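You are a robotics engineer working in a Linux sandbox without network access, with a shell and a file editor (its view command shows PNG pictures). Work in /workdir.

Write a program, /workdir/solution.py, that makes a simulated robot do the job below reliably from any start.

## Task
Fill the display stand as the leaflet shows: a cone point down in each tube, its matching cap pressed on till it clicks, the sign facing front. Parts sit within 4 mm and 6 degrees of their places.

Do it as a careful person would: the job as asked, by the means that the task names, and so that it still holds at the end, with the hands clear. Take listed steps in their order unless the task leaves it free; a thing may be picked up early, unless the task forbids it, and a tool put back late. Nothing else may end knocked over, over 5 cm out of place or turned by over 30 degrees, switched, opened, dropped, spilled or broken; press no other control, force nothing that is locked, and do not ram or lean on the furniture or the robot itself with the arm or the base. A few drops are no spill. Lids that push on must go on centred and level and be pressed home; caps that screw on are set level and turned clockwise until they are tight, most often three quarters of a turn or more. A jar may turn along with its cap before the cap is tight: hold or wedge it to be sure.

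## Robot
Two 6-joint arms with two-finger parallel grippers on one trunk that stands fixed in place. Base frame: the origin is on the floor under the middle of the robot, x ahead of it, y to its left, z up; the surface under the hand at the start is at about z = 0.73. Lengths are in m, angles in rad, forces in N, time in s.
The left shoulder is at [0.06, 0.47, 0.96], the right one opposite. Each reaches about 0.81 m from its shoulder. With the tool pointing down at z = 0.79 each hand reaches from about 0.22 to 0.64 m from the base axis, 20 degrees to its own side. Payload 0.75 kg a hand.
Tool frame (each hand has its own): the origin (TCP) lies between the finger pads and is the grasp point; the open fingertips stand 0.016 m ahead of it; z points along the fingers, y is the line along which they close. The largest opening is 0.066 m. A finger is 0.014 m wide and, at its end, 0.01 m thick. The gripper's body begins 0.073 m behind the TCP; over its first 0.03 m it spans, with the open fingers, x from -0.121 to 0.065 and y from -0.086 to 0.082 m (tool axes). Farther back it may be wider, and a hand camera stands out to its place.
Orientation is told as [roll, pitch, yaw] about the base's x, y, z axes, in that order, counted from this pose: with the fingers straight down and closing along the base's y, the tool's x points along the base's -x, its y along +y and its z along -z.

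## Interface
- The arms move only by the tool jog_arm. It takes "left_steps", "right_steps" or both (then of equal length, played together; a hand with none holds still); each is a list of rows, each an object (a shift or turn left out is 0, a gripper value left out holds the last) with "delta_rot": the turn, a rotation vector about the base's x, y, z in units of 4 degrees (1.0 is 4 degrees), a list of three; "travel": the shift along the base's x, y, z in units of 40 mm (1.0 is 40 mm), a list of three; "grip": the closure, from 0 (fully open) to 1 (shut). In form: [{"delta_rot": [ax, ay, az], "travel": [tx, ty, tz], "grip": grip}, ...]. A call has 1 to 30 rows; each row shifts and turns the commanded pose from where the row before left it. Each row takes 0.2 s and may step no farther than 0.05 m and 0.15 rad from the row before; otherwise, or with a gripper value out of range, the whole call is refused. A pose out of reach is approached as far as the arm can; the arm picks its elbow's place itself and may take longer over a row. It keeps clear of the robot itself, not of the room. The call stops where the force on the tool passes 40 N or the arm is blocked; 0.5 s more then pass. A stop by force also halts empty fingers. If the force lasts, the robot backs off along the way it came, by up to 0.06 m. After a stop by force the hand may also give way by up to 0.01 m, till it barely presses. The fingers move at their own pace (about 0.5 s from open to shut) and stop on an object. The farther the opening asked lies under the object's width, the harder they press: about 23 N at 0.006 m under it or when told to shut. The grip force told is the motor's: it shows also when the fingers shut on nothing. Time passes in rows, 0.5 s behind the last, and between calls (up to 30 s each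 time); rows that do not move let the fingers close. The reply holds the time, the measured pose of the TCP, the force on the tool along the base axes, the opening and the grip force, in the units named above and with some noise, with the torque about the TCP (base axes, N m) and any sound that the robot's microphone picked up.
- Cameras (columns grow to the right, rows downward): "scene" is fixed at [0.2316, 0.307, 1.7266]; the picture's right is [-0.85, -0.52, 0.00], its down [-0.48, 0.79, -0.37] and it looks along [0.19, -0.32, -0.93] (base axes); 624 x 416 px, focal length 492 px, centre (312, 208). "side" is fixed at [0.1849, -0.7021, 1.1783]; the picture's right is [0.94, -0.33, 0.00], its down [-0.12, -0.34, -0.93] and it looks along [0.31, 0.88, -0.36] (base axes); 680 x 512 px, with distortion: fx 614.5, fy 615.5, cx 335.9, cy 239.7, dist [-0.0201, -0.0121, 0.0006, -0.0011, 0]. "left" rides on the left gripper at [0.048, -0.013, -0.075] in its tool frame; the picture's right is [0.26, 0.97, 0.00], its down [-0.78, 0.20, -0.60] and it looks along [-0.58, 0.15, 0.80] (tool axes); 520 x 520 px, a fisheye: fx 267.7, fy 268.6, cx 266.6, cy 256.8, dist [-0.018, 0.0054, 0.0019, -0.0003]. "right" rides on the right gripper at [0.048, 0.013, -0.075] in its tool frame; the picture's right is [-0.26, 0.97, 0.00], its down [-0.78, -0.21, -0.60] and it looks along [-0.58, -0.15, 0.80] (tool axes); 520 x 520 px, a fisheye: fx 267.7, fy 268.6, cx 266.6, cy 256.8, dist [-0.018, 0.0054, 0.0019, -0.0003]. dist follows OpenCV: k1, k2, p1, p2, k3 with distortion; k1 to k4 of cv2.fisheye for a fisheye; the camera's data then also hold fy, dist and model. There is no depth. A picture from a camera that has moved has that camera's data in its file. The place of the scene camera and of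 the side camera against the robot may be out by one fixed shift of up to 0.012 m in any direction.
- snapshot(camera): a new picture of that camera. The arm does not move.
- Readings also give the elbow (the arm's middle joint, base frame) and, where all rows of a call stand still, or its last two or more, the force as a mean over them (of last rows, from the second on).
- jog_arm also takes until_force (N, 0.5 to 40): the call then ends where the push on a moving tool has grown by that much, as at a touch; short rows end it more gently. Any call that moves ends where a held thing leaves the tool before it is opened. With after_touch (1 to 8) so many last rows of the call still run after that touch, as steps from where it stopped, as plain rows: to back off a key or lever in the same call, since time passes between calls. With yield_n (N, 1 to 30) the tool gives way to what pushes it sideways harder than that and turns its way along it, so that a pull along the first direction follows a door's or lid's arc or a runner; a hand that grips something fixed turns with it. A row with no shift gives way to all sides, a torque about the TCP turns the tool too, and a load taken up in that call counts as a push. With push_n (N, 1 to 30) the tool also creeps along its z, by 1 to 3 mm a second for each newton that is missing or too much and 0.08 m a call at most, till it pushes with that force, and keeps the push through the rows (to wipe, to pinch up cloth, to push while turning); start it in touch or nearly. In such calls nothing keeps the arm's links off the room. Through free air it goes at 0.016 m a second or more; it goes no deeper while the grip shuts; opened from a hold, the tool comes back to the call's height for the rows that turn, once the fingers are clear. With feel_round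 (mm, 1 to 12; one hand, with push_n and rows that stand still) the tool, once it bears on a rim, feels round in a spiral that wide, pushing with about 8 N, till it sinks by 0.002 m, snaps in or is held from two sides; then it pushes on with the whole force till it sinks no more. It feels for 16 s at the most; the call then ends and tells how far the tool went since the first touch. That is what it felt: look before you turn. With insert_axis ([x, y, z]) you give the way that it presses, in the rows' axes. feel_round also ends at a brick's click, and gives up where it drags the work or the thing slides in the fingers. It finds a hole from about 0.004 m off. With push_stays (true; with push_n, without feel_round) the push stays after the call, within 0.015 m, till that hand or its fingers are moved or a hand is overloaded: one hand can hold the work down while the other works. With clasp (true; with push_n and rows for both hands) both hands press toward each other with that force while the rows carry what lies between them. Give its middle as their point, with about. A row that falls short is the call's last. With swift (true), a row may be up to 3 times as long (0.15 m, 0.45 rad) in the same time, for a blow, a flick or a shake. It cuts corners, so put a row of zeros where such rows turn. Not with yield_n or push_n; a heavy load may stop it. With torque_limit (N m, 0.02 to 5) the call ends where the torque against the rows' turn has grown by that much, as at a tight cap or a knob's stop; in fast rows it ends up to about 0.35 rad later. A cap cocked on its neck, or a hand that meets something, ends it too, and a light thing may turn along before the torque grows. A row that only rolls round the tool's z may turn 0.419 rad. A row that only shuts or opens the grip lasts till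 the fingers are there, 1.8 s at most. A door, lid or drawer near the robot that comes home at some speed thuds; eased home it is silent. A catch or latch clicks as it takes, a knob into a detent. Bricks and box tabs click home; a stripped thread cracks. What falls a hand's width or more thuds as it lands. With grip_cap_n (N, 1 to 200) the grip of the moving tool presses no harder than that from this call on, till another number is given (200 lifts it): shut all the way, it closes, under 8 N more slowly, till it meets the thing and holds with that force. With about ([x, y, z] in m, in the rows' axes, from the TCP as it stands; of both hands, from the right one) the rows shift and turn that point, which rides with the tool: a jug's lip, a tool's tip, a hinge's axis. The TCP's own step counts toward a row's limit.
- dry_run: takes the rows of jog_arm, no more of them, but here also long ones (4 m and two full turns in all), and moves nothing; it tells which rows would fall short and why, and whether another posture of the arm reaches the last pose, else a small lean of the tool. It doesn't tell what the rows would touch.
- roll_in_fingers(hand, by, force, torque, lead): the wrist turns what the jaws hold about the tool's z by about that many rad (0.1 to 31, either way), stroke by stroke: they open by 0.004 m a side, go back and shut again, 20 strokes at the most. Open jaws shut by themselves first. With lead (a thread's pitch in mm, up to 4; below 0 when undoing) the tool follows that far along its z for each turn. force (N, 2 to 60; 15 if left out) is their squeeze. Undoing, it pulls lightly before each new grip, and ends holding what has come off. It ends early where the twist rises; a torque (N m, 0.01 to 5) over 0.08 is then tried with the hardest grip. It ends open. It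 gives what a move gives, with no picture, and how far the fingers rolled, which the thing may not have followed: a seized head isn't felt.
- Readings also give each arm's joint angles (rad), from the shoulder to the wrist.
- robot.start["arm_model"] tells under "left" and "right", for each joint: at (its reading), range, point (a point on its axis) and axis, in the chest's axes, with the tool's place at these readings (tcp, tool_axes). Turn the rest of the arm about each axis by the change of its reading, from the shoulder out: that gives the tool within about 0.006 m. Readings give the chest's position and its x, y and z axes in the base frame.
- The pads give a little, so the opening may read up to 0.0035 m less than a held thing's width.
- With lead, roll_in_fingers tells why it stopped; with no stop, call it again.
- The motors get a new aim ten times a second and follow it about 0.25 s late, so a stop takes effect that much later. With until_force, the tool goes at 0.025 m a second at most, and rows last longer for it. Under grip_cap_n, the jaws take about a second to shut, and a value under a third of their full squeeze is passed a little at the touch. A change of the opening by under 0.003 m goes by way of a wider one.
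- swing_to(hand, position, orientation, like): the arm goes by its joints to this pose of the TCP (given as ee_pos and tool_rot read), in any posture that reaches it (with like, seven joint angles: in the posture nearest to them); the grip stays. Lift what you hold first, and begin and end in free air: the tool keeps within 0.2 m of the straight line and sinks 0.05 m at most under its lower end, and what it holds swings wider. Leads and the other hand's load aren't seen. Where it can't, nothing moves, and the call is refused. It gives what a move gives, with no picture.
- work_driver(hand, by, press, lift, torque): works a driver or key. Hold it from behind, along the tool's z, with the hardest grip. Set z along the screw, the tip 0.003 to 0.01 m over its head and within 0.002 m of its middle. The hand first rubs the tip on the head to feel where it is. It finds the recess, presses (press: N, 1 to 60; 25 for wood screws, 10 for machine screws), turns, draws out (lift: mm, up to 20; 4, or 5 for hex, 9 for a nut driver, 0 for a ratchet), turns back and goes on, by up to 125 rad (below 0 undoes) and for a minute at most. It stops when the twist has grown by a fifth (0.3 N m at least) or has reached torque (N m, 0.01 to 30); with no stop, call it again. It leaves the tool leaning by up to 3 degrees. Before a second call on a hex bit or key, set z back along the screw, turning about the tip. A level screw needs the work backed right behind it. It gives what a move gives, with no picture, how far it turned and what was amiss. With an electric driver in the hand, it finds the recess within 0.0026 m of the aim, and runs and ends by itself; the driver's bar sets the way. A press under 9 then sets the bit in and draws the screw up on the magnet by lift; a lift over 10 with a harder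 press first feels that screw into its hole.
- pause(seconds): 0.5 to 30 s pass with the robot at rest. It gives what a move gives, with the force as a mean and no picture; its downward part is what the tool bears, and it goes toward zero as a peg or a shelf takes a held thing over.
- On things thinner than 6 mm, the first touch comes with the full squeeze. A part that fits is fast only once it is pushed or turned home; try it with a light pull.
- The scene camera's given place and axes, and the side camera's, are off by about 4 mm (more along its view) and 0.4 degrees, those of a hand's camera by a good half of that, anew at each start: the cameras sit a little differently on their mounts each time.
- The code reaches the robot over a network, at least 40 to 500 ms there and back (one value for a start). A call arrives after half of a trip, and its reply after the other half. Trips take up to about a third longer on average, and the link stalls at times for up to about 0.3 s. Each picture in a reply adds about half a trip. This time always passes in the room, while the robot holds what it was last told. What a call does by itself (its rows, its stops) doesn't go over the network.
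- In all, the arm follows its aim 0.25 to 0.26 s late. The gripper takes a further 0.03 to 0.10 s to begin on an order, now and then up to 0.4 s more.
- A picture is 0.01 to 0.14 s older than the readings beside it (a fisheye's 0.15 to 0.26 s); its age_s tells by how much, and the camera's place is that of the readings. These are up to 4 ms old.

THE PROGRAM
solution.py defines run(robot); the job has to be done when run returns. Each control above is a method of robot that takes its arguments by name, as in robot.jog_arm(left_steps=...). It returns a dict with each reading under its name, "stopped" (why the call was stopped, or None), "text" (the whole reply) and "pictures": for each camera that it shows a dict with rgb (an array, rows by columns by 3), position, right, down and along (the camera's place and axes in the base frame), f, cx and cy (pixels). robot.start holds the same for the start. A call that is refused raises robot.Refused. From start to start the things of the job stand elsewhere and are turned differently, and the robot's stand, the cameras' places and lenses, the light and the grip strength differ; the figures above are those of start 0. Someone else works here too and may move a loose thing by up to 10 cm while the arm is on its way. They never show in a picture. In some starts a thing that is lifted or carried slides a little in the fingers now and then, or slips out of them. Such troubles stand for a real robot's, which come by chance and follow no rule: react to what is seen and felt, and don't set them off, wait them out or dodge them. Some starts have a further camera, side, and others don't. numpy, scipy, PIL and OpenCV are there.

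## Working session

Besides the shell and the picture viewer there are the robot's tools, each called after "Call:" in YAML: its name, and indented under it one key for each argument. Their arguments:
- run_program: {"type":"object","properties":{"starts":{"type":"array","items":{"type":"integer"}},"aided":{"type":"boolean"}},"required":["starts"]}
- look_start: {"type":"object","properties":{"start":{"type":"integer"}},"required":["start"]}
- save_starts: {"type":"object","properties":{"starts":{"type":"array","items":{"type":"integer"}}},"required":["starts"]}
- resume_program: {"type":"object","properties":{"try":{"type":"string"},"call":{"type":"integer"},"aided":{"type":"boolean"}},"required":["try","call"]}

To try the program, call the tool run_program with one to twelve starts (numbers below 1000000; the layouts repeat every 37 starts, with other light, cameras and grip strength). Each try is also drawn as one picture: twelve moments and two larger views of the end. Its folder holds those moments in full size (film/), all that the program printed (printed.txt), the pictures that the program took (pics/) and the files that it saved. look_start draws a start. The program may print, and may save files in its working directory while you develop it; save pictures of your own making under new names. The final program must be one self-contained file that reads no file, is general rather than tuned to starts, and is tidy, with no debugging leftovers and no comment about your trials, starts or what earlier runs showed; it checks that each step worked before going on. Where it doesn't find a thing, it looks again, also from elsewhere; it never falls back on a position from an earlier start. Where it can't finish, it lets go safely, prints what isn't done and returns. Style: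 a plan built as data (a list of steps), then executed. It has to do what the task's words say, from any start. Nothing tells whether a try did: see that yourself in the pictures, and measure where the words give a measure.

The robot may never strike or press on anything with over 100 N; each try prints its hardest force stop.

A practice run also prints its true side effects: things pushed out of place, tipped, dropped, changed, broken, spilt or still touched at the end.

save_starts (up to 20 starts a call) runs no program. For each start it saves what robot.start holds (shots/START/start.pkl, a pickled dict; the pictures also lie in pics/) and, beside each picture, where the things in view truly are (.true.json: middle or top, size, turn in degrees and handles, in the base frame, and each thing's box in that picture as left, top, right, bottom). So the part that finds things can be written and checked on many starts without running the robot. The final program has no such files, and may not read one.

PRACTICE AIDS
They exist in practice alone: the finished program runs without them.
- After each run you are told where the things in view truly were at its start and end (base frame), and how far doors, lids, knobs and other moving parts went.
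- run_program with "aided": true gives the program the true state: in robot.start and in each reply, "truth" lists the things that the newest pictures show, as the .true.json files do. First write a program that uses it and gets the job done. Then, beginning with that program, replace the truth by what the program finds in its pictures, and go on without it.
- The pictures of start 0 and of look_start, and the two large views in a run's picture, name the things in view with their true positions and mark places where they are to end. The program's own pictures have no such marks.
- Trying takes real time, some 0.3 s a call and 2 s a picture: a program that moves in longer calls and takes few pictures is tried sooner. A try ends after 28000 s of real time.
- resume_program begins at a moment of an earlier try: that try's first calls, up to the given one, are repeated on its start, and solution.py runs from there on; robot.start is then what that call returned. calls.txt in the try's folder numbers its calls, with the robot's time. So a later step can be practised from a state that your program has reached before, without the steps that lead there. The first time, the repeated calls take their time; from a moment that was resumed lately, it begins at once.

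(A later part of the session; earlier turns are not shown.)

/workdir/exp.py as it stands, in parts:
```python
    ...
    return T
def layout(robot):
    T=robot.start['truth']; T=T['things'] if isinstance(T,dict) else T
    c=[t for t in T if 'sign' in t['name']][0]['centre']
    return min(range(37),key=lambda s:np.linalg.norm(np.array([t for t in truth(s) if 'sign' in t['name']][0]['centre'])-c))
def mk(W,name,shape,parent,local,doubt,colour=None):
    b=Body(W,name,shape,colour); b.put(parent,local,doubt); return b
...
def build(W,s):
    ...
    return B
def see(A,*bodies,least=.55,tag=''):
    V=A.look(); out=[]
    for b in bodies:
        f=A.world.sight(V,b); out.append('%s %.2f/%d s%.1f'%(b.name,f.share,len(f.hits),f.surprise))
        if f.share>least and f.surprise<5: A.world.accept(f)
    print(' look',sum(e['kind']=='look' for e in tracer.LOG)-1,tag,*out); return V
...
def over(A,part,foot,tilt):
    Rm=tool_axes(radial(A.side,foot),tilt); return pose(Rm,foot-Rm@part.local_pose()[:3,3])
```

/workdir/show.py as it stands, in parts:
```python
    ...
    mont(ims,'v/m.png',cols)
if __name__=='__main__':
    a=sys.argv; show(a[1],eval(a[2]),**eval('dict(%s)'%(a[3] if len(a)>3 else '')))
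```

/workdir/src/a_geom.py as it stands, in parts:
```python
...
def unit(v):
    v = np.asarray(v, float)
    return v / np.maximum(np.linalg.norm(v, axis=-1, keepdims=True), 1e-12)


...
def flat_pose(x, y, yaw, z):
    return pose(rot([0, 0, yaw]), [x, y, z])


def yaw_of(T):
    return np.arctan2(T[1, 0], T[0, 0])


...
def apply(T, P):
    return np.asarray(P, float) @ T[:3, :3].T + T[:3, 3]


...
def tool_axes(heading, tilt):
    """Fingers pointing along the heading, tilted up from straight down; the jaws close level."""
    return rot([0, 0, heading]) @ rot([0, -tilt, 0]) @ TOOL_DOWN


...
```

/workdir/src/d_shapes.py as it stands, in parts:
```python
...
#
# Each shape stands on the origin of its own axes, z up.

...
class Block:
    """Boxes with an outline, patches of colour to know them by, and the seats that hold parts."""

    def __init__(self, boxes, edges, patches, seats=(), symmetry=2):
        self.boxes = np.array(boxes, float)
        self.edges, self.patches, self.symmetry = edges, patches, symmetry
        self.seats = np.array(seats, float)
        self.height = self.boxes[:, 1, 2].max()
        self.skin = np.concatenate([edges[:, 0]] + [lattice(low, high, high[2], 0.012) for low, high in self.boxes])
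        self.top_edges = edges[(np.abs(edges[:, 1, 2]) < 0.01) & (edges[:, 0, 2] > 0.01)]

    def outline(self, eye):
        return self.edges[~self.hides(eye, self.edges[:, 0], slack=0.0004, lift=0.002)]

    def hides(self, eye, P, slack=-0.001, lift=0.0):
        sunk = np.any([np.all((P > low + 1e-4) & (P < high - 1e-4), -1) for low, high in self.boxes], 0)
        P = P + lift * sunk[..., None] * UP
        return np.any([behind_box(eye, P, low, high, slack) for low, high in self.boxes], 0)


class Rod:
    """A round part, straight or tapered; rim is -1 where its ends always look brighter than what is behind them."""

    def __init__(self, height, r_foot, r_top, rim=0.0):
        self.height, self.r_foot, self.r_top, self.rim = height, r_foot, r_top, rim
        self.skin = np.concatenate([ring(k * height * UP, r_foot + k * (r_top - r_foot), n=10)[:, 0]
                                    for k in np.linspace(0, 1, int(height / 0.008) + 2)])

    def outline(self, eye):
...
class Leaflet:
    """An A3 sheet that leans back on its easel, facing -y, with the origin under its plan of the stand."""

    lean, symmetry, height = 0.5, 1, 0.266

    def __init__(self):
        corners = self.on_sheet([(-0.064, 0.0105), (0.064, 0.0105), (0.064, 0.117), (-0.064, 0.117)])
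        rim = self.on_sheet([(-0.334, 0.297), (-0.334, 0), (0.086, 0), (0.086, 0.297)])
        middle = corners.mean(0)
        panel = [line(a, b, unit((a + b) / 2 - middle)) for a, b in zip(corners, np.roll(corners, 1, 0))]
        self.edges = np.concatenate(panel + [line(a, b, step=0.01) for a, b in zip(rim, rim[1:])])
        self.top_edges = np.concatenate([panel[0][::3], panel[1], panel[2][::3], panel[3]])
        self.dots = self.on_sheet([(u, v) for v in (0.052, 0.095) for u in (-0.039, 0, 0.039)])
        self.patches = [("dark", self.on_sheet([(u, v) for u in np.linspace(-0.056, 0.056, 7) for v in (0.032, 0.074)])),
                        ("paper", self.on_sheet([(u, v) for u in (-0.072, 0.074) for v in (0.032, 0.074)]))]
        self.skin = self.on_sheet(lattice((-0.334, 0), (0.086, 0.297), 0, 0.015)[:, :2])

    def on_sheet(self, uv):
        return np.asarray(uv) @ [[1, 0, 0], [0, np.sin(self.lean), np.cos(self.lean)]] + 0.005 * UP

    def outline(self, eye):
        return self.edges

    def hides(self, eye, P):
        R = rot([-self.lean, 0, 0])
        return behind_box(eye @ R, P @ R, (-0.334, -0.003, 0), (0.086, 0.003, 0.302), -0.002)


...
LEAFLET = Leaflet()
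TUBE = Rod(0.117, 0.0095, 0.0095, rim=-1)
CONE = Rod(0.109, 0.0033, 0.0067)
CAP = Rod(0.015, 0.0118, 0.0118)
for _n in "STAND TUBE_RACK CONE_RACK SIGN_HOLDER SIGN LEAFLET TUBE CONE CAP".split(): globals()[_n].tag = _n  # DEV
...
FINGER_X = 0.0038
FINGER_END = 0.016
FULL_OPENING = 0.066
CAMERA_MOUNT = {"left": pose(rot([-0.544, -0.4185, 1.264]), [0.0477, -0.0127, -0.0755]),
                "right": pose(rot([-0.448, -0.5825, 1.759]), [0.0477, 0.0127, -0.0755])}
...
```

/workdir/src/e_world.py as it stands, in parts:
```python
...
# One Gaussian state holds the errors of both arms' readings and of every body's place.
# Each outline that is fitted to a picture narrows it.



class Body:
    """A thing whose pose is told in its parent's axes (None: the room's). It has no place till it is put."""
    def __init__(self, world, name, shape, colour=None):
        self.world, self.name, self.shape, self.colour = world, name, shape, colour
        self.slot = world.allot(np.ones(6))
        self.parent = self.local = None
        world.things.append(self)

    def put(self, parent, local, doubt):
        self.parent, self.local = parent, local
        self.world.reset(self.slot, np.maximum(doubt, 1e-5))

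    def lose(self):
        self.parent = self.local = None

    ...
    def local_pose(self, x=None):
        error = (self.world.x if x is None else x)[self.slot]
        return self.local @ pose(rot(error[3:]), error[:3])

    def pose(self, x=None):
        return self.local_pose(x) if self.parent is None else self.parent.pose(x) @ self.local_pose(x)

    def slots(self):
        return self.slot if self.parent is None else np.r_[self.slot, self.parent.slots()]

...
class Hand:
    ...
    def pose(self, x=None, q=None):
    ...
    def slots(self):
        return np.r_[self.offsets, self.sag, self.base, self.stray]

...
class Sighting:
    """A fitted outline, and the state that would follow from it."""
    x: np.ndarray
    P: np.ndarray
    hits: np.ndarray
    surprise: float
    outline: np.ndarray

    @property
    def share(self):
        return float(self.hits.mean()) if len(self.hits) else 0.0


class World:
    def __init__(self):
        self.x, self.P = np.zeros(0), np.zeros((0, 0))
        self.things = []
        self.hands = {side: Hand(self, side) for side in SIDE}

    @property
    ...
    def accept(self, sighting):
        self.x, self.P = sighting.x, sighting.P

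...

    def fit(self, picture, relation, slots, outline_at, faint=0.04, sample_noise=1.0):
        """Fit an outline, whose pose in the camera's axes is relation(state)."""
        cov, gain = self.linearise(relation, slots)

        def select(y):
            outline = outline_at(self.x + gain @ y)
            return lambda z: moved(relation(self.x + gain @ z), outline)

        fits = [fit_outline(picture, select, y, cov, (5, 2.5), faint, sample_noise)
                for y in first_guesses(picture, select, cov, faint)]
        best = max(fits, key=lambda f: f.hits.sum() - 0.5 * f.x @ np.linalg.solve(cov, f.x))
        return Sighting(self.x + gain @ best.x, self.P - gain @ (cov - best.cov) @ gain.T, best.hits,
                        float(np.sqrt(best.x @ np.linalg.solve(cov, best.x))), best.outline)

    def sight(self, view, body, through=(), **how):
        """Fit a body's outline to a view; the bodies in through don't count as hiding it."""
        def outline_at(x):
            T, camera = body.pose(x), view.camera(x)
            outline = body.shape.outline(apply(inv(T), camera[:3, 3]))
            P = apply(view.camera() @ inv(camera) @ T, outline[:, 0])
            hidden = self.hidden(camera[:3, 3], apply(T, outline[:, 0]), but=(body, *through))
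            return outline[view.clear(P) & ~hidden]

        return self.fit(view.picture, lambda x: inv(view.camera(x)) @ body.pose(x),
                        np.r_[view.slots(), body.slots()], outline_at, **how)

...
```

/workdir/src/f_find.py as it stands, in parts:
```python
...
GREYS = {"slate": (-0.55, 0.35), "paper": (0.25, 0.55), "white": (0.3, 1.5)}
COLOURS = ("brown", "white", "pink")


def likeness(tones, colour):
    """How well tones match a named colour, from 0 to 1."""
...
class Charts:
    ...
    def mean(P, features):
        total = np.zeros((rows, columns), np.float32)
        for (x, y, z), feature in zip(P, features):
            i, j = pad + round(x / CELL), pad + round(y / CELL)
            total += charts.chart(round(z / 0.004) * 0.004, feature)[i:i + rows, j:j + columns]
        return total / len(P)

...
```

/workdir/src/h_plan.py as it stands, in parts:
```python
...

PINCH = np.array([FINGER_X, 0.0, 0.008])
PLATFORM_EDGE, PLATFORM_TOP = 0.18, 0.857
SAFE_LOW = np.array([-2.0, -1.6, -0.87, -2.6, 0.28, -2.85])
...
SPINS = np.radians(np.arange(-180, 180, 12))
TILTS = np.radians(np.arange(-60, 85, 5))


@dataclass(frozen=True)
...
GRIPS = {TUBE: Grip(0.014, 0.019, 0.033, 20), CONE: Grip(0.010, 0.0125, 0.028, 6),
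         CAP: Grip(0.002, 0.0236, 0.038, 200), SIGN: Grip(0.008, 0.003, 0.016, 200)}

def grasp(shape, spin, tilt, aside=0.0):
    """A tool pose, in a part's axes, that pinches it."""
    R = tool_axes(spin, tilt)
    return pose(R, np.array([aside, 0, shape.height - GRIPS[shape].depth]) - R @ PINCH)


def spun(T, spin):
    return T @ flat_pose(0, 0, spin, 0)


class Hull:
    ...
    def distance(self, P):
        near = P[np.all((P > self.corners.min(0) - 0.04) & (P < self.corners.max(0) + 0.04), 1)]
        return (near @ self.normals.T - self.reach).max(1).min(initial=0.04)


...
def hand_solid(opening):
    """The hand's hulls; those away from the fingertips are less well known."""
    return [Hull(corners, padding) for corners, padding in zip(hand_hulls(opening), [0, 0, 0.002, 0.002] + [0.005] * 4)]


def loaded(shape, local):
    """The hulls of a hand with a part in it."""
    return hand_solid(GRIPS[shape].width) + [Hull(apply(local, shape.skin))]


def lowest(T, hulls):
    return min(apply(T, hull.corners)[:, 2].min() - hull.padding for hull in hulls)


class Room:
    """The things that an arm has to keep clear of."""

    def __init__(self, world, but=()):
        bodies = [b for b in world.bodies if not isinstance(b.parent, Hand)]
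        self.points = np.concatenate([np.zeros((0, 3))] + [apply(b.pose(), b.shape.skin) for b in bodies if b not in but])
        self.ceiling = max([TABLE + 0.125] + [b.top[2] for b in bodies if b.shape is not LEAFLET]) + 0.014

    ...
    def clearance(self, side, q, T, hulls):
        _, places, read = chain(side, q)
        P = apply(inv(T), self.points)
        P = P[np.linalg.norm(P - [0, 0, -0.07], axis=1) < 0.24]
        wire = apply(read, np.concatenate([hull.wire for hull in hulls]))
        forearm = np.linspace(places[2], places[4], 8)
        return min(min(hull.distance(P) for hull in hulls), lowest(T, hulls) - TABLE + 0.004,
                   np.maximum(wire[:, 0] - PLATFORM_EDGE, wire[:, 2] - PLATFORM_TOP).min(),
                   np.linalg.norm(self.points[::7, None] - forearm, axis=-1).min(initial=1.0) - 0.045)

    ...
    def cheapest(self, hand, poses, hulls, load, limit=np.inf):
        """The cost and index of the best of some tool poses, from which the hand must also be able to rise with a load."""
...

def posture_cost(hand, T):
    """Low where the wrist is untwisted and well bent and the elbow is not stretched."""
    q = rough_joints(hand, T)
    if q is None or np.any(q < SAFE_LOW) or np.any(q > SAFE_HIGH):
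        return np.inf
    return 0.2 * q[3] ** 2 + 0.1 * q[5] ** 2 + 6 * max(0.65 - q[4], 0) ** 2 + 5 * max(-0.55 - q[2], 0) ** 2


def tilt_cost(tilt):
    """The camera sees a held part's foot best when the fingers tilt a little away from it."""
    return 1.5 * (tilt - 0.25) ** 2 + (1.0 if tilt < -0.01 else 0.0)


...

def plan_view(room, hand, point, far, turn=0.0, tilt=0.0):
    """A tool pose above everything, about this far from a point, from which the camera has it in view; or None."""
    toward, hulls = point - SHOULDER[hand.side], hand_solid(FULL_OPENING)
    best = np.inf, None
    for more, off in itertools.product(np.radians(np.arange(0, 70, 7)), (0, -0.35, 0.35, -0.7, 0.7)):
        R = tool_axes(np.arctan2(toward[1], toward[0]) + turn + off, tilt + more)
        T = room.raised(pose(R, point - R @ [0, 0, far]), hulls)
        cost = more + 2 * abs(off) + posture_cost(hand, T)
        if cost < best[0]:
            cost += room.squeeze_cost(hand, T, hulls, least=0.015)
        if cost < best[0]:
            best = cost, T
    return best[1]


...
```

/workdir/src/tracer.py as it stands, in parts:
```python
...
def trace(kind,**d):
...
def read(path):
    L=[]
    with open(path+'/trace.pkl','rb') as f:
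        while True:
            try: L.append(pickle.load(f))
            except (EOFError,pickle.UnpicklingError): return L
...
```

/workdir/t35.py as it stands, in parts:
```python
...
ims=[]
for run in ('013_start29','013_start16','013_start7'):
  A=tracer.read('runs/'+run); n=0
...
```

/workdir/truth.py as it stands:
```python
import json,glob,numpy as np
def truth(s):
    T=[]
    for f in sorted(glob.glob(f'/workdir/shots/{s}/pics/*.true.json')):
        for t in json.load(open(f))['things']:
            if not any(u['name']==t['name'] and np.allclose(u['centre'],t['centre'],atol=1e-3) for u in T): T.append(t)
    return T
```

View /workdir/v/m.png

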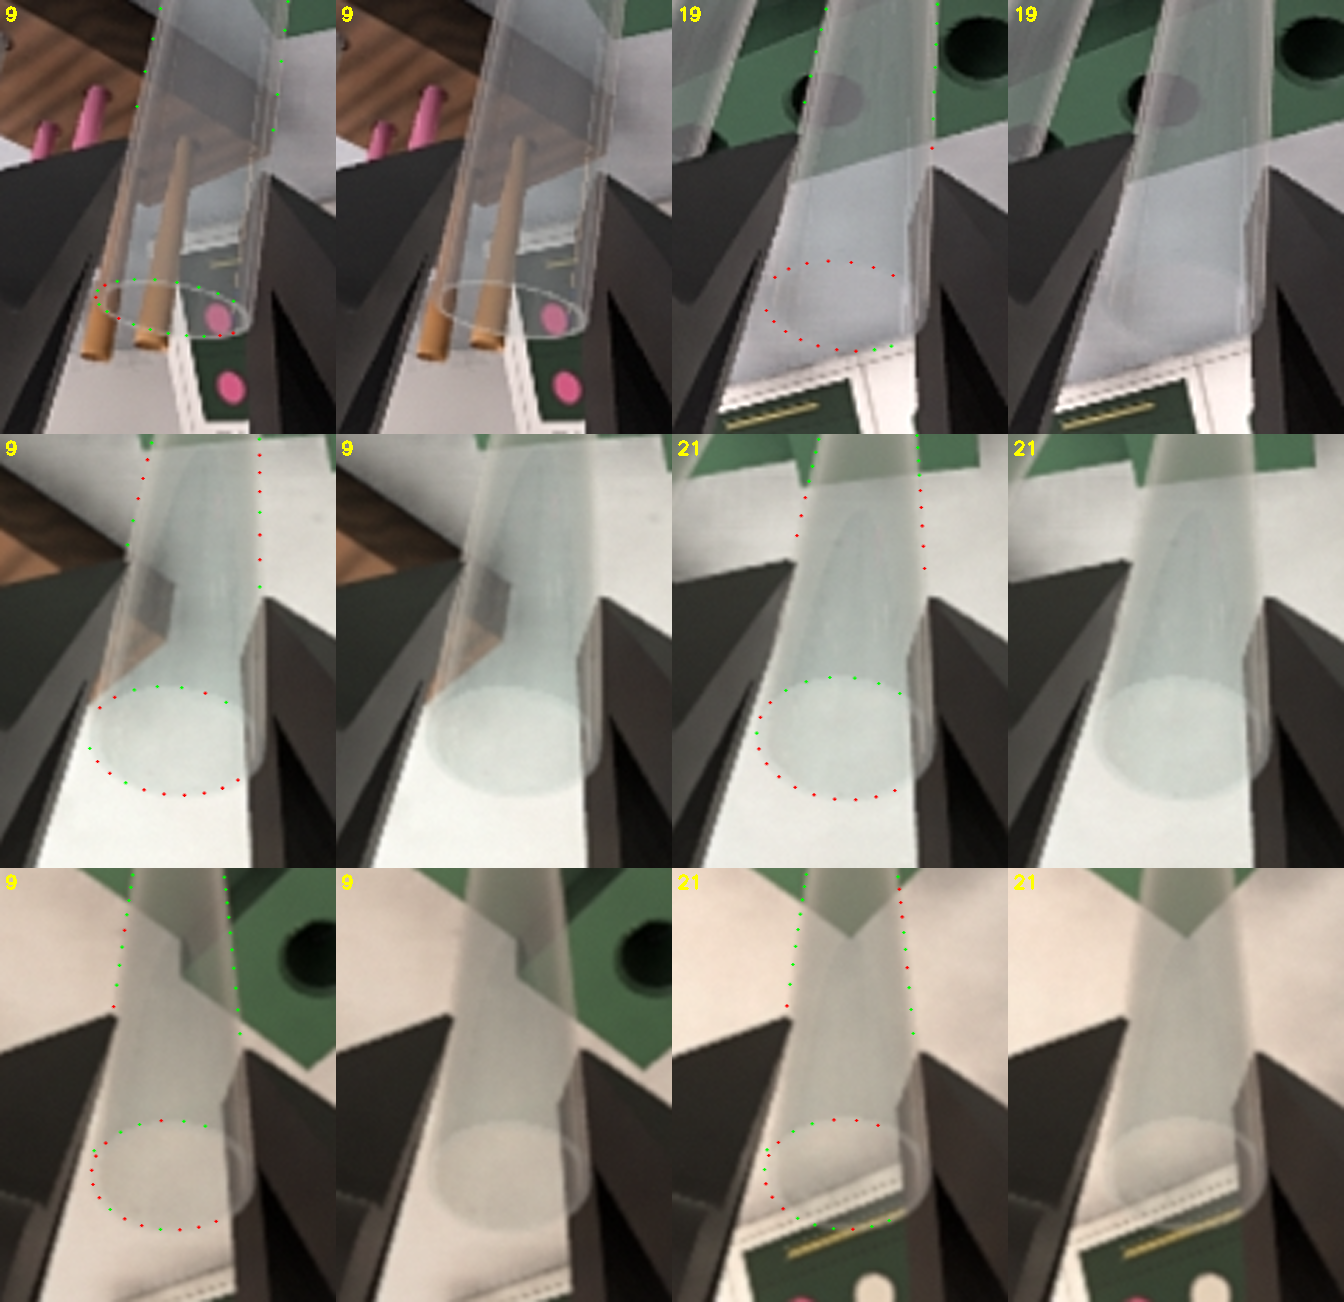

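```bash
cd /workdir; python - <<'E'
s=open('src/e_world.py').read()
s=s.replace('''        self.parent = self.local = None
        world.things.append(self)

    def put(self, parent, local, doubt):
        self.parent, self.local = parent, local
''','''        self.parent = self.local = self.pivot = None
        self.not_at = []
        world.things.append(self)

    def put(self, parent, local, doubt, pivot=(0, 0, 0)):
        """Give the body a place, in doubt by shifts along its own axes and turns about the pivot."""
        self.parent, self.local, self.pivot = parent, local, np.array(pivot, float)
''')
s=s.replace('''        return self.local @ pose(rot(error[3:]), error[:3])
''','''        R = rot(error[3:])
        return self.local @ pose(R, error[:3] + self.pivot - R @ self.pivot)
''')
s=s.replace('''    hits: np.ndarray
    surprise: float
    outline: np.ndarray

    @property
    def share(self):
        return float(self.hits.mean()) if len(self.hits) else 0.0
''','''    hits: np.ndarray
    points: np.ndarray
    surprise: float
    outline: np.ndarray  # DEV

    @property
    def share(self):
        return float(self.hits.mean()) if len(self.hits) else 0.0

    @property
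    def quality(self):
        """The share of the outline that was found, with the foot counting for half."""
        foot = self.hits[self.points[:, 2] < 0.002]
        return (self.share + foot.mean()) / 2 if len(foot) > 3 else self.share
''')
s=s.replace('''        return Sighting(self.x + gain @ best.x, self.P - gain @ (cov - best.cov) @ gain.T, best.hits,
                        float(np.sqrt(best.x @ np.linalg.solve(cov, best.x))), best.outline)

    def sight(self, view, body, through=(), **how):
        """Fit a body's outline to a view; the bodies in through don't count as hiding it."""
''','''        x, P = self.x + gain @ best.x, self.P - gain @ (cov - best.cov) @ gain.T
        surprise = float(np.sqrt(best.x @ np.linalg.solve(cov, best.x)))
        return Sighting(x, P, best.hits, apply(inv(relation(x)), best.outline[:, 0]), surprise, best.outline)  # DEV
        return Sighting(x, P, best.hits, apply(inv(relation(x)), best.outline[:, 0]), surprise)

    def sight(self, view, body):
        """Fit a body's outline to a view. Cones show through the tubes, and tubes round the cones."""
        through = [b for b in self.things if {b.shape, body.shape} == {TUBE, CONE}]

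''')
s=s.replace("np.r_[view.slots(), body.slots()], outline_at, **how)","np.r_[view.slots(), body.slots()], outline_at, body.shape.faint)")
s=s.replace("def fit(self, picture, relation, slots, outline_at, faint=0.04, sample_noise=1.0):","def fit(self, picture, relation, slots, outline_at, faint, sample_noise=1.0):")
s=s.replace("# Each outline that is fitted to a picture narrows it.\n\n\n\n","# Each outline that is fitted to a picture narrows it.\n\n\n")
open('src/e_world.py','w').write(s)

s=open('src/d_shapes.py').read()
s=s.replace('''    """Boxes with an outline, patches of colour to know them by, and the seats that hold parts."""
''','''    """Boxes with an outline, patches of colour to know them by, and the seats that hold parts."""

    faint = 0.04
''')
s=s.replace('''    def __init__(self, height, r_foot, r_top, rim=0.0):
        self.height, self.r_foot, self.r_top, self.rim = height, r_foot, r_top, rim''','''    def __init__(self, height, r_foot, r_top, faint, rim=0.0):
        self.height, self.r_foot, self.r_top, self.faint, self.rim = height, r_foot, r_top, faint, rim''')
s=s.replace("TUBE = Rod(0.117, 0.0095, 0.0095, rim=-1)","TUBE = Rod(0.117, 0.0095, 0.0095, faint=0.015, rim=-1)")
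s=s.replace("CONE = Rod(0.109, 0.0033, 0.0067)","CONE = Rod(0.109, 0.0033, 0.0067, faint=0.025)")
s=s.replace("CAP = Rod(0.015, 0.0118, 0.0118)","CAP = Rod(0.015, 0.0118, 0.0118, faint=0.025)")
s=s.replace("lean, symmetry, height = 0.5, 1, 0.266","lean, symmetry, height, faint = 0.5, 1, 0.266, 0.04")
s=s.replace("# Each shape stands on the origin of its own axes, z up.","# Each shape stands on the origin of its own axes, z up; faint is the contrast at which its edges begin to count.")
open('src/d_shapes.py','w').write(s)
E
cat >> src/tracer.py <<'E'
_view=view
def view(e):
    W,V=_view(e)
    for b in W.things:
        if not hasattr(b,'pivot'): b.pivot=np.zeros(3); b.not_at=[]
    return W,V
E
cat > t39.py <<'E'
from exp import *
import builtins
# quality of held-part fits with the right prior, and with wrong ones
rows={}
for run in ('013_start29','013_start7','013_start16'):
  for e in tracer.read('runs/'+run):
    if e['kind']!='look': continue
    W,v=tracer.view(e)
    h=[b for b in W.bodies if isinstance(b.parent,Hand)]
    if not h or (run=='013_start29' and e['n']>87): continue
    b=h[0]; was=b.local_pose(); piv=apply(inv(was),PINCH); o=[]
    for sw,dz in ((0,0),(.2,0),(-.2,0),(0,.008),(0,-.008)):
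        b.put(b.parent,was@pose(rot([0,sw,0]),piv-rot([0,sw,0])@piv+dz*UP),[.001,.0003,.001,.01,.03,0],piv)
        s=W.sight(v,b); o.append(s.quality)
        if sw==0 and dz==0: first=np.r_[s.share,s.surprise,s.x[b.slot][:5]*1000]
    rows.setdefault(b.shape.tag,[]).append(np.r_[o,first])
for k,r in rows.items():
    r=np.array(r); print(k,len(r))
    for p in (0,10,50,90,100): print('  ',p,np.percentile(r,p,axis=0).round(2))
E
python t39.py
```

```text
TUBE 38
   0 [ 0.4   0.16  0.25  0.28  0.31  0.63  0.24 -1.   -0.17 -0.94 -6.56 -8.53]
   10 [ 0.76  0.22  0.33  0.68  0.64  0.69  0.41 -0.45 -0.04 -0.49 -3.48 -4.02]
   50 [ 0.92  0.33  0.4   0.8   0.79  0.84  1.01  0.13  0.04  0.22 -0.76  2.64]
   90 [ 0.96  0.59  0.53  0.89  0.91  0.91  1.44  1.    0.15  0.71  1.46 23.88]
   100 [ 0.97  0.93  0.64  0.93  0.93  0.95  1.88  1.48  0.27  0.95  7.24 39.1 ]
CONE 24
   0 [  0.61   0.19   0.38   0.63   0.23   0.71   1.3   -0.14  -0.69  -0.14 -22.03 -26.18]
   10 [  0.82   0.26   0.44   0.71   0.24   0.8    1.39  -0.07  -0.54  -0.12 -15.34 -19.22]
   50 [ 0.97  0.5   0.59  0.88  0.81  0.93  2.06  0.5  -0.14  0.53  5.36 -8.58]
   90 [ 0.99  0.64  0.73  0.91  0.93  0.98  2.85  1.14  0.38  1.51 16.88  2.7 ]
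   100 [ 1.    0.68  0.76  0.95  0.94  1.    3.73  1.49  0.64  2.26 18.98 21.19]
CAP 16
   0 [  0.75   0.56   0.57   0.06   0.16   0.79   0.16  -1.5   -0.12  -0.14  -4.58 -22.76]
   10 [ 0.86  0.68  0.59  0.15  0.23  0.82  0.21 -1.25 -0.09 -0.02 -2.51 -9.6 ]
   50 [ 0.95  0.76  0.83  0.24  0.42  0.91  0.63 -0.22 -0.    0.17 -1.01 -1.88]
   90 [1.   0.92 0.89 0.51 0.55 1.   1.46 0.48 0.04 0.48 1.89 8.68]
   100 [ 1.    0.97  0.89  0.69  0.59  1.    1.52  0.96  0.11  0.61  3.3  12.89]
```

```bash
cd /workdir; cat >> src/f_find.py <<'E'


def hold(hand, part, local, doubt):
    part.put(hand, local, doubt, pivot=apply(inv(local), PINCH))


def track(view, part):
    """Measure how a held part lies in the fingers, where it may have slid or swung since it was last seen."""
    world, hand, was = view.world, part.parent, part.local_pose()
    state = world.x, world.P
    kept = part.local, part.pivot
    best = world.sight(view, part), kept
    trace("sight", name=part.name, sighting=best[0], slot=part.slot)  # DEV
    bar = best[0].share + 0.07
    for swing in (0, 0.1, -0.1, 0.25, -0.25, 0.4, -0.4, 0.6, -0.6, 0.8, -0.8, 1.05, -1.05):
        if swing and best[0].quality > 0.75:
            break
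        world.x, world.P = (array.copy() for array in state)
        R = rot([0, swing, 0])
        hold(hand, part, pose(R, PINCH - R @ PINCH) @ was, SLID)
        sighting = world.sight(view, part)
        if sighting.share > bar + 0.15 * abs(swing) and sighting.quality > 0.65:
            best, bar = (sighting, (part.local, part.pivot)), sighting.share
            trace("sight", name=f"SLID {swing} " + part.name, sighting=sighting, slot=part.slot)  # DEV
    world.x, world.P = state
    part.local, part.pivot = best[1]
    if best[0].quality > 0.55:
        world.accept(best[0])
    return best[0].quality > 0.55
E
python - <<'E'
s=open('/workdir/src/f_find.py').read()
s=s.replace('''COLOURS = ("brown", "white", "pink")
''','''COLOURS = ("brown", "white", "pink")
PINCHED = np.array([0.001, 0.0003, 0.001, 0.01, 0.03, 0])
SLID = np.array([0.003, 0.0003, 0.006, 0.01, 0.05, 0])
''')
open('/workdir/src/f_find.py','w').write(s)
s=open('/workdir/src/d_shapes.py').read()
s=s.replace("FINGER_END = 0.016\n","FINGER_END = 0.016\nPINCH = np.array([FINGER_X, 0.0, 0.008])\n")
open('/workdir/src/d_shapes.py','w').write(s)
s=open('/workdir/src/h_plan.py').read()
s=s.replace("PINCH = np.array([FINGER_X, 0.0, 0.008])\n","")
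open('/workdir/src/h_plan.py','w').write(s)
E
cat > t39.py <<'E'
from exp import *
import builtins; builtins.trace=lambda *a,**k:None
from multiprocessing import Pool
def one(e):
    W,v=tracer.view(e)
    h=[b for b in W.bodies if isinstance(b.parent,Hand)]
    if not h: return
    b=h[0]; was=b.local_pose(); o=[]; H=b.parent
    hold(H,b,was,PINCHED); W.accept(W.sight(v,b)); was=b.local_pose(); ref=b.foot; piv=apply(inv(was),PINCH); st=W.x.copy(),W.P.copy(); t0=time.time()
    for sw,dz in ((0,0),(.15,0),(-.3,.003),(0,.004),(0,-.004),(0,.01),(.1,-.01)):
        W.x,W.P=st[0].copy(),st[1].copy()
        hold(H,b,was@pose(rot([0,sw,0]),piv-rot([0,sw,0])@piv+dz*UP),PINCHED)
        ok=track(v,b); o.append(np.linalg.norm((b.foot-ref)[:2])*1000)
    return b.shape.tag,np.r_[o,(time.time()-t0)/7]
E=[e for run in ('013_start29','013_start7','013_start16') for e in tracer.read('runs/'+run) if e['kind']=='look' and not(run=='013_start29' and e['n']>87)]
rows={}
for r in Pool(2).map(one,E):
    if r: rows.setdefault(r[0],[]).append(r[1])
for k,r in rows.items():
    r=np.array(r); print(k,len(r))
    for p in (50,80,90,100): print('  ',p,np.percentile(r,p,axis=0).round(1))
E
python t39.py
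```

```text
multiprocessing.pool.RemoteTraceback: 
"""
Traceback (most recent call last):
  File "/workdir/t39.py", line 9, in one
    hold(H,b,was,PINCHED); W.accept(W.sight(v,b)); was=b.local_pose(); ref=b.foot; piv=apply(inv(was),PINCH); st=W.x.copy(),W.P.copy(); t0=time.time()
    ~~~~^^^^^^^^^^^^^^^^^
  File "/workdir/exp.py", line 8, in hold
    R=tool_axes(radial(side,p)+turn,tilt); return pose(R,p-R@[FINGER_X,0,zg])
                ~~~~~~^^^^^^^^
  File "/workdir/exp.py", line 6, in radial
    def radial(side,p): d=p-SHOULDER[side]; return np.arctan2(d[1],d[0])
                            ~~~~~~~~^^^^^^
KeyError: <e_world.Hand object at 0x7feebd39b230>
"""

The above exception was the direct cause of the following exception:

Traceback (most recent call last):
  File "/workdir/t39.py", line 17, in <module>
    for r in Pool(2).map(one,E):
             ~~~~~~~~~~~^^^^^^^
KeyError: <e_world.Hand object at 0x7feebd39b4d0>
```

```bash
cd /workdir; python - <<'E'
s=open('exp.py').read()
a=s.index('def radial'); b=s.index('def layout'); s=s[:a]+s[b:]
s=s[:s.index('def see(')]
open('exp.py','w').write(s)
E
python t39.py
```

```text
TUBE 38
   50 [0.1 0.2 0.2 0.2 0.2 0.2 0.4 0.4]
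   80 [0.1 1.7 0.5 0.3 0.6 1.  0.9 0.5]
   90 [0.2 2.7 1.8 1.  1.6 2.7 4.4 0.6]
   100 [93.1 14.9 90.5  2.9  5.3 90.1 10.   2.6]
CONE 24
   50 [0.1 0.3 1.6 0.2 0.3 0.2 0.3 0.4]
   80 [0.3 1.7 4.8 0.9 1.  1.  0.9 0.4]
   90 [1.9 2.4 5.8 2.4 2.3 2.3 2.3 0.4]
   100 [4.7 4.3 7.  4.5 4.8 4.3 4.3 0.7]
CAP 16
   50 [0.1 1.  1.  0.6 0.5 0.2 0.7 0.4]
   80 [0.2 1.8 1.4 0.9 0.6 0.3 2.4 0.8]
   90 [0.2 2.6 1.6 0.9 0.8 0.4 2.8 1.1]
   100 [ 0.4  3.9  3.7  1.   8.3  0.6 16.3  2.1]
```

```bash
cd /workdir; python - <<'E'
s=open('src/f_find.py').read()
a=s.index('def track(')
s=s[:a]+'''def track(view, part):
    """Measure how a held part lies in the fingers, where it may have slid or swung since it was last seen."""
    world, hand, was = view.world, part.parent, part.local_pose()
    state, kept = (world.x, world.P), (part.local, part.pivot)
    best = world.sight(view, part)
    trace("sight", name=part.name, sighting=best, slot=part.slot)  # DEV
    bar = best.hits.sum() + 3
    for swing in (0, 0.1, -0.1, 0.25, -0.25, 0.4, -0.4, 0.6, -0.6, 0.8, -0.8, 1.05, -1.05):
        if best.quality > (0.92 if abs(swing) < 0.2 else 0.75) and swing:
            break
        world.x, world.P = (array.copy() for array in state)
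        R = rot([0, swing, 0])
        hold(hand, part, pose(R, PINCH - R @ PINCH) @ was, SLID)
        hold(hand, part, part.local_pose(world.sight(view, part).x), PINCHED)
        sighting = world.sight(view, part)
        score = sighting.hits.sum() - 10 * abs(swing)
        if score > bar and sighting.quality > 0.65:
            best, kept, bar = sighting, (part.local, part.pivot), score
            trace("sight", name=f"SLID {(gap(was, part.local_pose(best.x)) * 1000).round()} " + part.name, sighting=best, slot=part.slot)  # DEV
    (world.x, world.P), (part.local, part.pivot) = state, kept
    if best.quality > 0.55:
        world.accept(best)
    return best.quality > 0.55
'''
open('src/f_find.py','w').write(s)
s=open('t39.py').read()
s=s.replace("    return b.shape.tag,","    if max(o)>3: print(e['n'],b.name,np.round(o,1))\n    return b.shape.tag,")
open('t39.py','w').write(s)
E
python t39.py
```

```text
25 tube [0.1 5.4 8.6 0.1 4.2 1.  5.4]
29 tube [ 0.1  3.  30.6  3.   2.5  0.2  7.7]
34 tube [2.6 2.6 2.6 2.6 2.7 2.6 6. ]
43 cone [4.7 4.4 4.8 4.5 4.8 4.4 4.4]
57 cone [0.1 0.4 5.5 0.1 0.1 0.3 0.4]
62 cone [2.4 2.3 6.5 2.4 2.4 2.4 2.3]
61 pink cap [ 0.   0.8  1.2  0.6  0.5  0.1 12.8]
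66 white cap [0.1 0.1 5.5 0.5 0.9 0.1 0.1]
67 white cap [0.  0.  6.5 0.7 0.6 3.9 0. ]
72 brown cap [0.1 4.  0.1 0.7 0.6 0.2 0.1]
15 tube [0.1 0.1 0.3 0.3 0.2 3.5 0.2]
19 tube [0.  0.1 0.4 0.4 1.5 3.7 0.1]
21 tube [0.1 3.2 2.2 0.1 0.1 1.3 0.1]
24 tube [ 0.  62.9 29.5  0.   0.   0.  10. ]
86 pink cap [0.3 0.5 3.3 0.9 0.3 0.5 0.4]
87 pink cap [0.1 0.1 0.1 0.6 0.5 0.1 3.3]
40 cone [0.1 0.4 6.3 0.2 0.3 0.3 0.4]
52 cone [0.1 0.2 4.8 0.1 0.1 0.1 0.2]
TUBE 38
   50 [0.1 0.2 0.3 0.2 0.2 0.2 0.2 0.6]
   80 [0.1 0.7 2.3 0.4 1.2 0.8 0.6 1.1]
   90 [0.2 2.7 2.8 0.6 2.1 2.3 2.2 1.4]
   100 [ 2.6 62.9 30.6  3.   4.2  3.7 10.   4.5]
CONE 24
   50 [0.1 0.3 0.3 0.3 0.3 0.3 0.3 0.4]
   80 [1.  0.9 3.5 0.9 1.  1.  0.9 0.5]
   90 [2.3 2.2 5.3 2.4 2.3 2.3 2.2 0.7]
   100 [4.7 4.4 6.5 4.5 4.8 4.4 4.4 1.1]
CAP 16
   50 [0.1 0.6 0.9 0.6 0.5 0.2 0.7 0.8]
   80 [0.3 1.2 1.9 0.9 0.7 0.3 2.  1.6]
   90 [1.1 1.8 4.4 0.9 1.4 0.6 2.8 2.5]
   100 [ 2.1  4.   6.5  1.   2.1  3.9 12.8  3.2]
```

```bash
cd /workdir; python - <<'E'
s=open('src/h_plan.py').read()
s=s.replace('''def grasp(shape, spin, tilt, aside=0.0):
    """A tool pose, in a part's axes, that pinches it."""
    R = tool_axes(spin, tilt)
    return pose(R, np.array([aside, 0, shape.height - GRIPS[shape].depth]) - R @ PINCH)


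def spun(T, spin):
    return T @ flat_pose(0, 0, spin, 0)
''','''def grasp(shape, spin, tilt, aside=0.0, lower=0.0):
    """A tool pose, in a part's axes, that pinches it."""
    R = tool_axes(spin, tilt)
    return pose(R, np.array([aside, 0, shape.height - GRIPS[shape].depth - lower]) - R @ PINCH)


def tilt_cost(tilt):
    """The camera sees a held part's foot best when the fingers tilt a little away from it."""
    return 1.5 * (tilt - 0.25) ** 2 + (1.0 if tilt < -0.01 else 0.0)


@lru_cache
def grasps(shape, spare=False):
    """(cost, grasp) pairs for a kind of part, the best first; spare ones only serve to hand it over."""
    if shape is SIGN:
        ways = [(tilt_cost(tilt) / 3, grasp(SIGN, spin, tilt, aside))
                for tilt in TILTS[6:-2] for spin in (0, np.pi) for aside in (-0.036, 0, 0.036)]
    else:
        ways = [(tilt_cost(tilt), grasp(shape, 0, tilt)) for tilt in TILTS]
    if spare and shape in (TUBE, CONE):
        ways += [(1.0, grasp(shape, 0, tilt, lower=0.05)) for tilt in np.radians(np.arange(50, 140, 10))]
    return sorted(ways, key=lambda way: way[0])


def spun(T, spin):
    return T @ flat_pose(0, 0, spin, 0)


def spins(shape, T):
    """The turns about its own axis that leave a part at T the same, with the jaws closing level."""
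    return (0.0,) if shape is SIGN else SPINS if T[2, 2] > 0.9 else (0.0, np.pi)


def backed(T, distance):
    return T @ pose(None, -distance * UP)
''')
s=s.replace('''def lowest(T, hulls):''','''def wire(T, hulls):
    return apply(T, np.concatenate([hull.wire for hull in hulls]))


def lowest(T, hulls):''')
s=s.replace('''    def __init__(self, world, but=()):
        bodies = [b for b in world.bodies if not isinstance(b.parent, Hand)]
        self.points = np.concatenate([np.zeros((0, 3))] + [apply(b.pose(), b.shape.skin) for b in bodies if b not in but])
''','''    def __init__(self, world, but=(), more=np.zeros((0, 3))):
        bodies = [b for b in world.bodies if not isinstance(b.parent, Hand)]
        self.points = np.concatenate([more] + [apply(b.pose(), b.shape.skin) for b in bodies if b not in but])
''')
s=s.replace('''        wire = apply(read, np.concatenate([hull.wire for hull in hulls]))
        forearm = np.linspace(places[2], places[4], 8)''','''        edges, forearm = wire(read, hulls), np.linspace(places[2], places[4], 8)''')
s=s.replace("np.maximum(wire[:, 0] - PLATFORM_EDGE, wire[:, 2] - PLATFORM_TOP)","np.maximum(edges[:, 0] - PLATFORM_EDGE, edges[:, 2] - PLATFORM_TOP)")
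a=s.index('def tilt_cost(tilt):',s.index('def posture_cost')); b=s.index('def plan_view')
s=s[:a]+'''def plan_taking(room, hand, part, G, limit=np.inf):
    """The cost of taking a part by a grasp, and that grasp in its best spin about the part."""
    T, shape = part.pose(), part.shape
    options = [flat_pose(0, 0, spin, 0) @ G for spin in spins(shape, T)]
    cost, k = room.cheapest(hand, [T @ G for G in options], hand_solid(GRIPS[shape].opening), loaded(shape, inv(G)), limit)
    return cost, None if k is None else options[k]


def plan_placing(room, hand, shape, G, targets, limit=np.inf):
    """The cost of the best (cost, pose) target for a part held by a grasp, with its index and the part's spin in it."""
    best = np.inf, None, None
    for index, (extra, target) in enumerate(targets):
        options = spins(shape, target)
        cost, k = room.cheapest(hand, [spun(target, spin) @ G for spin in options], hand_solid(GRIPS[shape].opening),
                                loaded(shape, inv(G)), min(limit, best[0]) - extra)
        if k is not None:
            best = cost + extra, index, options[k]
    return best


def plan_carry(room, part, targets, limit=np.inf):
    """The cost of the best way for one hand to bring a part to a target, and that way: [(hand, grasp)]."""
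    best = np.inf, None
    for (cost, G), hand in itertools.product(grasps(part.shape), part.world.hands.values()):
        if cost >= limit:
            break
        taking, G = plan_taking(room, hand, part, G, limit - cost)
        if G is not None:
            cost += taking + plan_placing(room, hand, part.shape, G, targets, limit - cost - taking)[0]
            if cost < limit:
                limit, best = cost, (cost, [(hand, G)])
    return best


def hands_apart(shape, A, B):
    """Whether two hands keep clear of each other while they come to a part by these grasps and leave it."""
    if np.linalg.norm(apply(A, PINCH) - apply(B, PINCH)) < 0.03 or A[:3, 2] @ B[:3, 2] > 0.6:
        return False
    hulls = hand_solid(GRIPS[shape].opening)
    edges = wire(inv(A) @ B, hulls)
    return all(hull.distance(edges) > HAND_GAP for hull in hulls)


def plan_meeting(shape, giver, A, taker, B):
    """The cost of a hand-over in the air between the arms, the part's pose in it and the taker's grasp."""
    best = np.inf, None, None
    for spin in (0.0,) if shape is SIGN else np.arange(4) * np.pi / 2:
        G = flat_pose(0, 0, spin, 0) @ B
        if not hands_apart(shape, A, G):
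            continue
        across = unit(A[:3, 2] - G[:3, 2]) * SIDE[giver.side]
        aside = unit(np.cross(across, [0.3, 0.5, 0.8]))
        axes, middle = np.array([aside, across, np.cross(aside, across)]), (apply(A, PINCH) + apply(G, PINCH)) / 2
        for turn in SPINS:
            R = rot([0, turn, 0]) @ axes
            T = pose(R, MEETING_POINT - R @ middle)
            cost = posture_cost(giver, T @ A)
            if cost < best[0]:
                cost += posture_cost(taker, T @ G) + 0.5 * (2 + T[2, :3] @ (A[:3, 2] + G[:3, 2]))
            if cost < best[0] and posture_cost(giver, backed(T @ A, 0.07)) + posture_cost(taker, backed(T @ G, 0.07)) < np.inf:
                best = cost, T, G
    return best


def plan_relay(room, part, targets):
    """The cost of the best way to bring a part to a target by one or two hand-overs, and its (hand, grasp) pairs."""
    shape = part.shape
    options = [(cost, hand, G) for cost, G in grasps(shape, True) for hand in part.world.hands.values()]
    if isinstance(part.parent, Hand):
        routes = [(0.0, [(part.parent, inv(part.local_pose()))])]
    else:
        taken = [(cost, hand, *plan_taking(room, hand, part, G)) for cost, hand, G in options]
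        routes = [(cost + more, [(hand, G)]) for cost, hand, more, G in taken if G is not None]
    ends = [(cost + plan_placing(room, hand, shape, G, targets)[0], hand, G)
            for cost, G in grasps(shape) for hand in part.world.hands.values()]
    ends = sorted((end for end in ends if end[0] < np.inf), key=lambda end: end[0])

    def handed_on(routes, takers):
        longer, routes = [], sorted(routes, key=lambda route: route[0])
        for cost, hand, G in takers:
            for so_far, route in routes:
                more, _, B = plan_meeting(shape, *route[-1], hand, G) if route[-1][0] is not hand else (np.inf, None, None)
                if B is not None:
                    longer.append((so_far + cost + more + 1, route + [(hand, B)]))
                    break
        return longer

    ends = [end for hand in part.world.hands.values() for end in [end for end in ends if end[1] is hand][:4]]
    found = handed_on(routes, ends) or handed_on(handed_on(routes, options), ends)
    return min(found, key=lambda route: route[0], default=(np.inf, None))


'''+s[b:]
s=s.replace('''TILTS = np.radians(np.arange(-60, 85, 5))
''','''TILTS = np.radians(np.arange(-60, 85, 5))
MEETING_POINT, HAND_GAP = np.array([0.38, 0.0, 1.02]), 0.008
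''')
open('src/h_plan.py','w').write(s)
E
cat > t40.py <<'E'
from exp import *
import builtins; builtins.trace=lambda *a,**k:None
def desc(route): return ' > '.join('%s tilt%d x%d s%d'%(h.side[0],round(np.degrees(np.arctan2(-G[0,2]*G[1,1]*-1,-G[2,2]))),round(1000*apply(G,PINCH)[0]),G[1,1]) for h,G in route) if route else 'X'
def sim(s):
    W=World(); B=build(W,s); S=B['stand']; t0=time.time()
    for k,t in enumerate(B['tubes']):
        t.put(S,pose(None,STAND.seats[k]),np.zeros(6)); mk(W,'cap',CAP,t,pose(None,[0,0,.108]),np.zeros(6))
    for b in B['cones']+B['caps']: b.lose()
    sign=B['sign']; room=Room(W,(sign,)); tg=[(0,S.pose()@pose(None,[0,-.05,.006]))]
    c,r=plan_carry(room,sign,tg); o='%2d %4d direct %.1f %s'%(s,np.degrees(yaw_of(S.pose())),c,desc(r))
    if c>3:
        c,r=plan_relay(room,sign,tg); o+=' | relay %.1f %s'%(c,desc(r))
    return o+' %.0fs'%(time.time()-t0)
if __name__=='__main__':
    from multiprocessing import Pool
    for o in Pool(2).imap(sim,eval(sys.argv[1])): print(o)
E
timeout 570 python t40.py "range(37)"
```

```text
 0 -172 direct inf X | relay inf X 5s
 1  172 direct inf X | relay inf X 6s
 2  -89 direct inf X | relay inf X 7s
 3  -57 direct inf X | relay inf X 7s
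 4  -71 direct inf X | relay inf X 5s
 5 -171 direct inf X | relay inf X 6s
 6  -87 direct inf X | relay inf X 5s
 7  -80 direct inf X | relay inf X 6s
 8  -20 direct inf X | relay inf X 7s
 9 -122 direct inf X | relay inf X 6s
10   -3 direct inf X | relay inf X 7s
11  -89 direct inf X | relay inf X 6s
12  -84 direct inf X | relay inf X 6s
13 -178 direct inf X | relay inf X 4s
14   50 direct inf X | relay inf X 5s
15  163 direct inf X | relay inf X 7s
16  -29 direct inf X | relay inf X 7s
17   13 direct inf X | relay inf X 6s
18  -10 direct inf X | relay inf X 6s
19   23 direct inf X | relay inf X 5s
20   42 direct inf X | relay inf X 4s
21   89 direct inf X | relay inf X 5s
22  102 direct inf X | relay inf X 7s
23  -87 direct inf X | relay inf X 5s
24 -115 direct inf X | relay inf X 3s
25  -94 direct inf X | relay inf X 7s
26 -119 direct inf X | relay inf X 6s
27 -136 direct inf X | relay inf X 6s
28 -123 direct inf X | relay inf X 6s
29  -95 direct inf X | relay inf X 4s
30 -119 direct inf X | relay inf X 5s
31   69 direct inf X | relay inf X 5s
32   92 direct inf X | relay inf X 6s
33  -69 direct inf X | relay inf X 6s
34 -119 direct inf X | relay inf X 5s
35   -4 direct inf X | relay inf X 6s
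36   35 direct inf X | relay inf X 5s
```

```bash
cd /workdir; cat > t41.py <<'E'
from exp import *
W=World(); B=build(W,29); S=B['stand']
for k,t in enumerate(B['tubes']):
    t.put(S,pose(None,STAND.seats[k]),np.zeros(6)); mk(W,'cap',CAP,t,pose(None,[0,0,.108]),np.zeros(6))
for b in B['cones']+B['caps']: b.lose()
sign=B['sign']; room=Room(W,(sign,))
hulls=hand_solid(.016)
for aside in (-.036,-.042):
 for lower in (0,-.004):
  for tilt in (0,20,30,40,45,50,55,60,65,70):
    T=S.pose()@pose(None,[0,-.05,.006])@grasp(SIGN,0,np.radians(tilt),aside,lower)
    P=apply(inv(T),room.points)
    print(aside,lower,tilt,np.array([h.distance(P) for h in hulls]+[lowest(T,hulls)-TABLE]).round(3))
E
python t41.py
```

```text
-0.036 0 0 [-0.002  0.016 -0.011  0.04  -0.014 -0.     0.007  0.04   0.032]
-0.036 0 20 [-0.003  0.014 -0.011  0.039 -0.016  0.027  0.017  0.04   0.031]
-0.036 0 30 [-0.003  0.014 -0.009  0.039 -0.013  0.038  0.014  0.04   0.031]
-0.036 0 40 [-0.003  0.015 -0.005  0.036 -0.001  0.027  0.015  0.04   0.031]
-0.036 0 45 [-0.002  0.015 -0.003  0.034  0.005  0.021  0.019  0.04   0.031]
-0.036 0 50 [-0.     0.015 -0.001  0.032  0.012  0.014  0.023  0.04   0.031]
-0.036 0 55 [-0.     0.015  0.003  0.03   0.019  0.006  0.028  0.04   0.03 ]
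-0.036 0 60 [-0.     0.015  0.006  0.029  0.025 -0.002  0.034  0.04   0.021]
-0.036 0 65 [-0.001  0.016  0.01   0.027  0.021 -0.01   0.04   0.04   0.012]
-0.036 0 70 [-0.001  0.016  0.011  0.023  0.011 -0.011  0.04   0.035  0.004]
-0.036 -0.004 0 [-0.004  0.02  -0.013  0.039 -0.01  -0.     0.011  0.04   0.036]
-0.036 -0.004 20 [-0.004  0.018 -0.013  0.039 -0.012  0.026  0.02   0.04   0.035]
-0.036 -0.004 30 [-0.003  0.018 -0.009  0.039 -0.009  0.037  0.017  0.04   0.035]
-0.036 -0.004 40 [-0.002  0.018 -0.005  0.038 -0.002  0.031  0.018  0.04   0.035]
-0.036 -0.004 45 [-0.002  0.019 -0.002  0.036  0.005  0.024  0.021  0.04   0.035]
-0.036 -0.004 50 [ 0.     0.019 -0.     0.034  0.012  0.017  0.026  0.04   0.035]
-0.036 -0.004 55 [0.002 0.019 0.002 0.032 0.018 0.01  0.031 0.04  0.034]
-0.036 -0.004 60 [0.002 0.019 0.007 0.03  0.024 0.002 0.04  0.04  0.025]
-0.036 -0.004 65 [ 0.002  0.02   0.011  0.028  0.024 -0.006  0.04   0.04   0.016]
-0.036 -0.004 70 [ 0.001  0.02   0.012  0.027  0.015 -0.01   0.04   0.04   0.008]
-0.042 0 0 [-0.002  0.016 -0.011  0.04  -0.014  0.006  0.007  0.04   0.032]
-0.042 0 20 [-0.003  0.014 -0.01   0.039 -0.014  0.032  0.015  0.04   0.031]
-0.042 0 30 [-0.003  0.014 -0.007  0.039 -0.01   0.04   0.014  0.04   0.031]
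-0.042 0 40 [-0.001  0.014 -0.002  0.038  0.004  0.027  0.018  0.04   0.031]
-0.042 0 45 [ 0.     0.015 -0.     0.037  0.011  0.017  0.023  0.04   0.031]
-0.042 0 50 [0.    0.015 0.004 0.035 0.018 0.01  0.028 0.04  0.031]
-0.042 0 55 [-0.     0.015  0.009  0.034  0.024  0.003  0.033  0.04   0.03 ]
-0.042 0 60 [-0.001  0.016  0.012  0.032  0.027 -0.005  0.04   0.04   0.021]
-0.042 0 65 [-0.001  0.016  0.016  0.029  0.019 -0.011  0.04   0.04   0.012]
-0.042 0 70 [-0.002  0.016  0.016  0.026  0.01  -0.011  0.04   0.034  0.004]
-0.042 -0.004 0 [-0.004  0.02  -0.013  0.039 -0.01   0.006  0.011  0.04   0.036]
-0.042 -0.004 20 [-0.003  0.017 -0.012  0.039 -0.01   0.031  0.019  0.04   0.035]
-0.042 -0.004 30 [-0.003  0.018 -0.007  0.039 -0.006  0.04   0.017  0.04   0.035]
-0.042 -0.004 40 [-0.001  0.018 -0.002  0.038  0.003  0.031  0.021  0.04   0.035]
-0.042 -0.004 45 [0.002 0.019 0.001 0.039 0.011 0.021 0.026 0.04  0.035]
-0.042 -0.004 50 [0.002 0.019 0.004 0.037 0.018 0.013 0.03  0.04  0.035]
-0.042 -0.004 55 [0.002 0.019 0.008 0.035 0.024 0.006 0.04  0.04  0.034]
-0.042 -0.004 60 [ 0.002  0.019  0.012  0.034  0.03  -0.001  0.04   0.04   0.025]
-0.042 -0.004 65 [ 0.002  0.02   0.016  0.032  0.022 -0.009  0.04   0.04   0.016]
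-0.042 -0.004 70 [ 0.002  0.02   0.018  0.029  0.014 -0.011  0.04   0.04   0.008]
```

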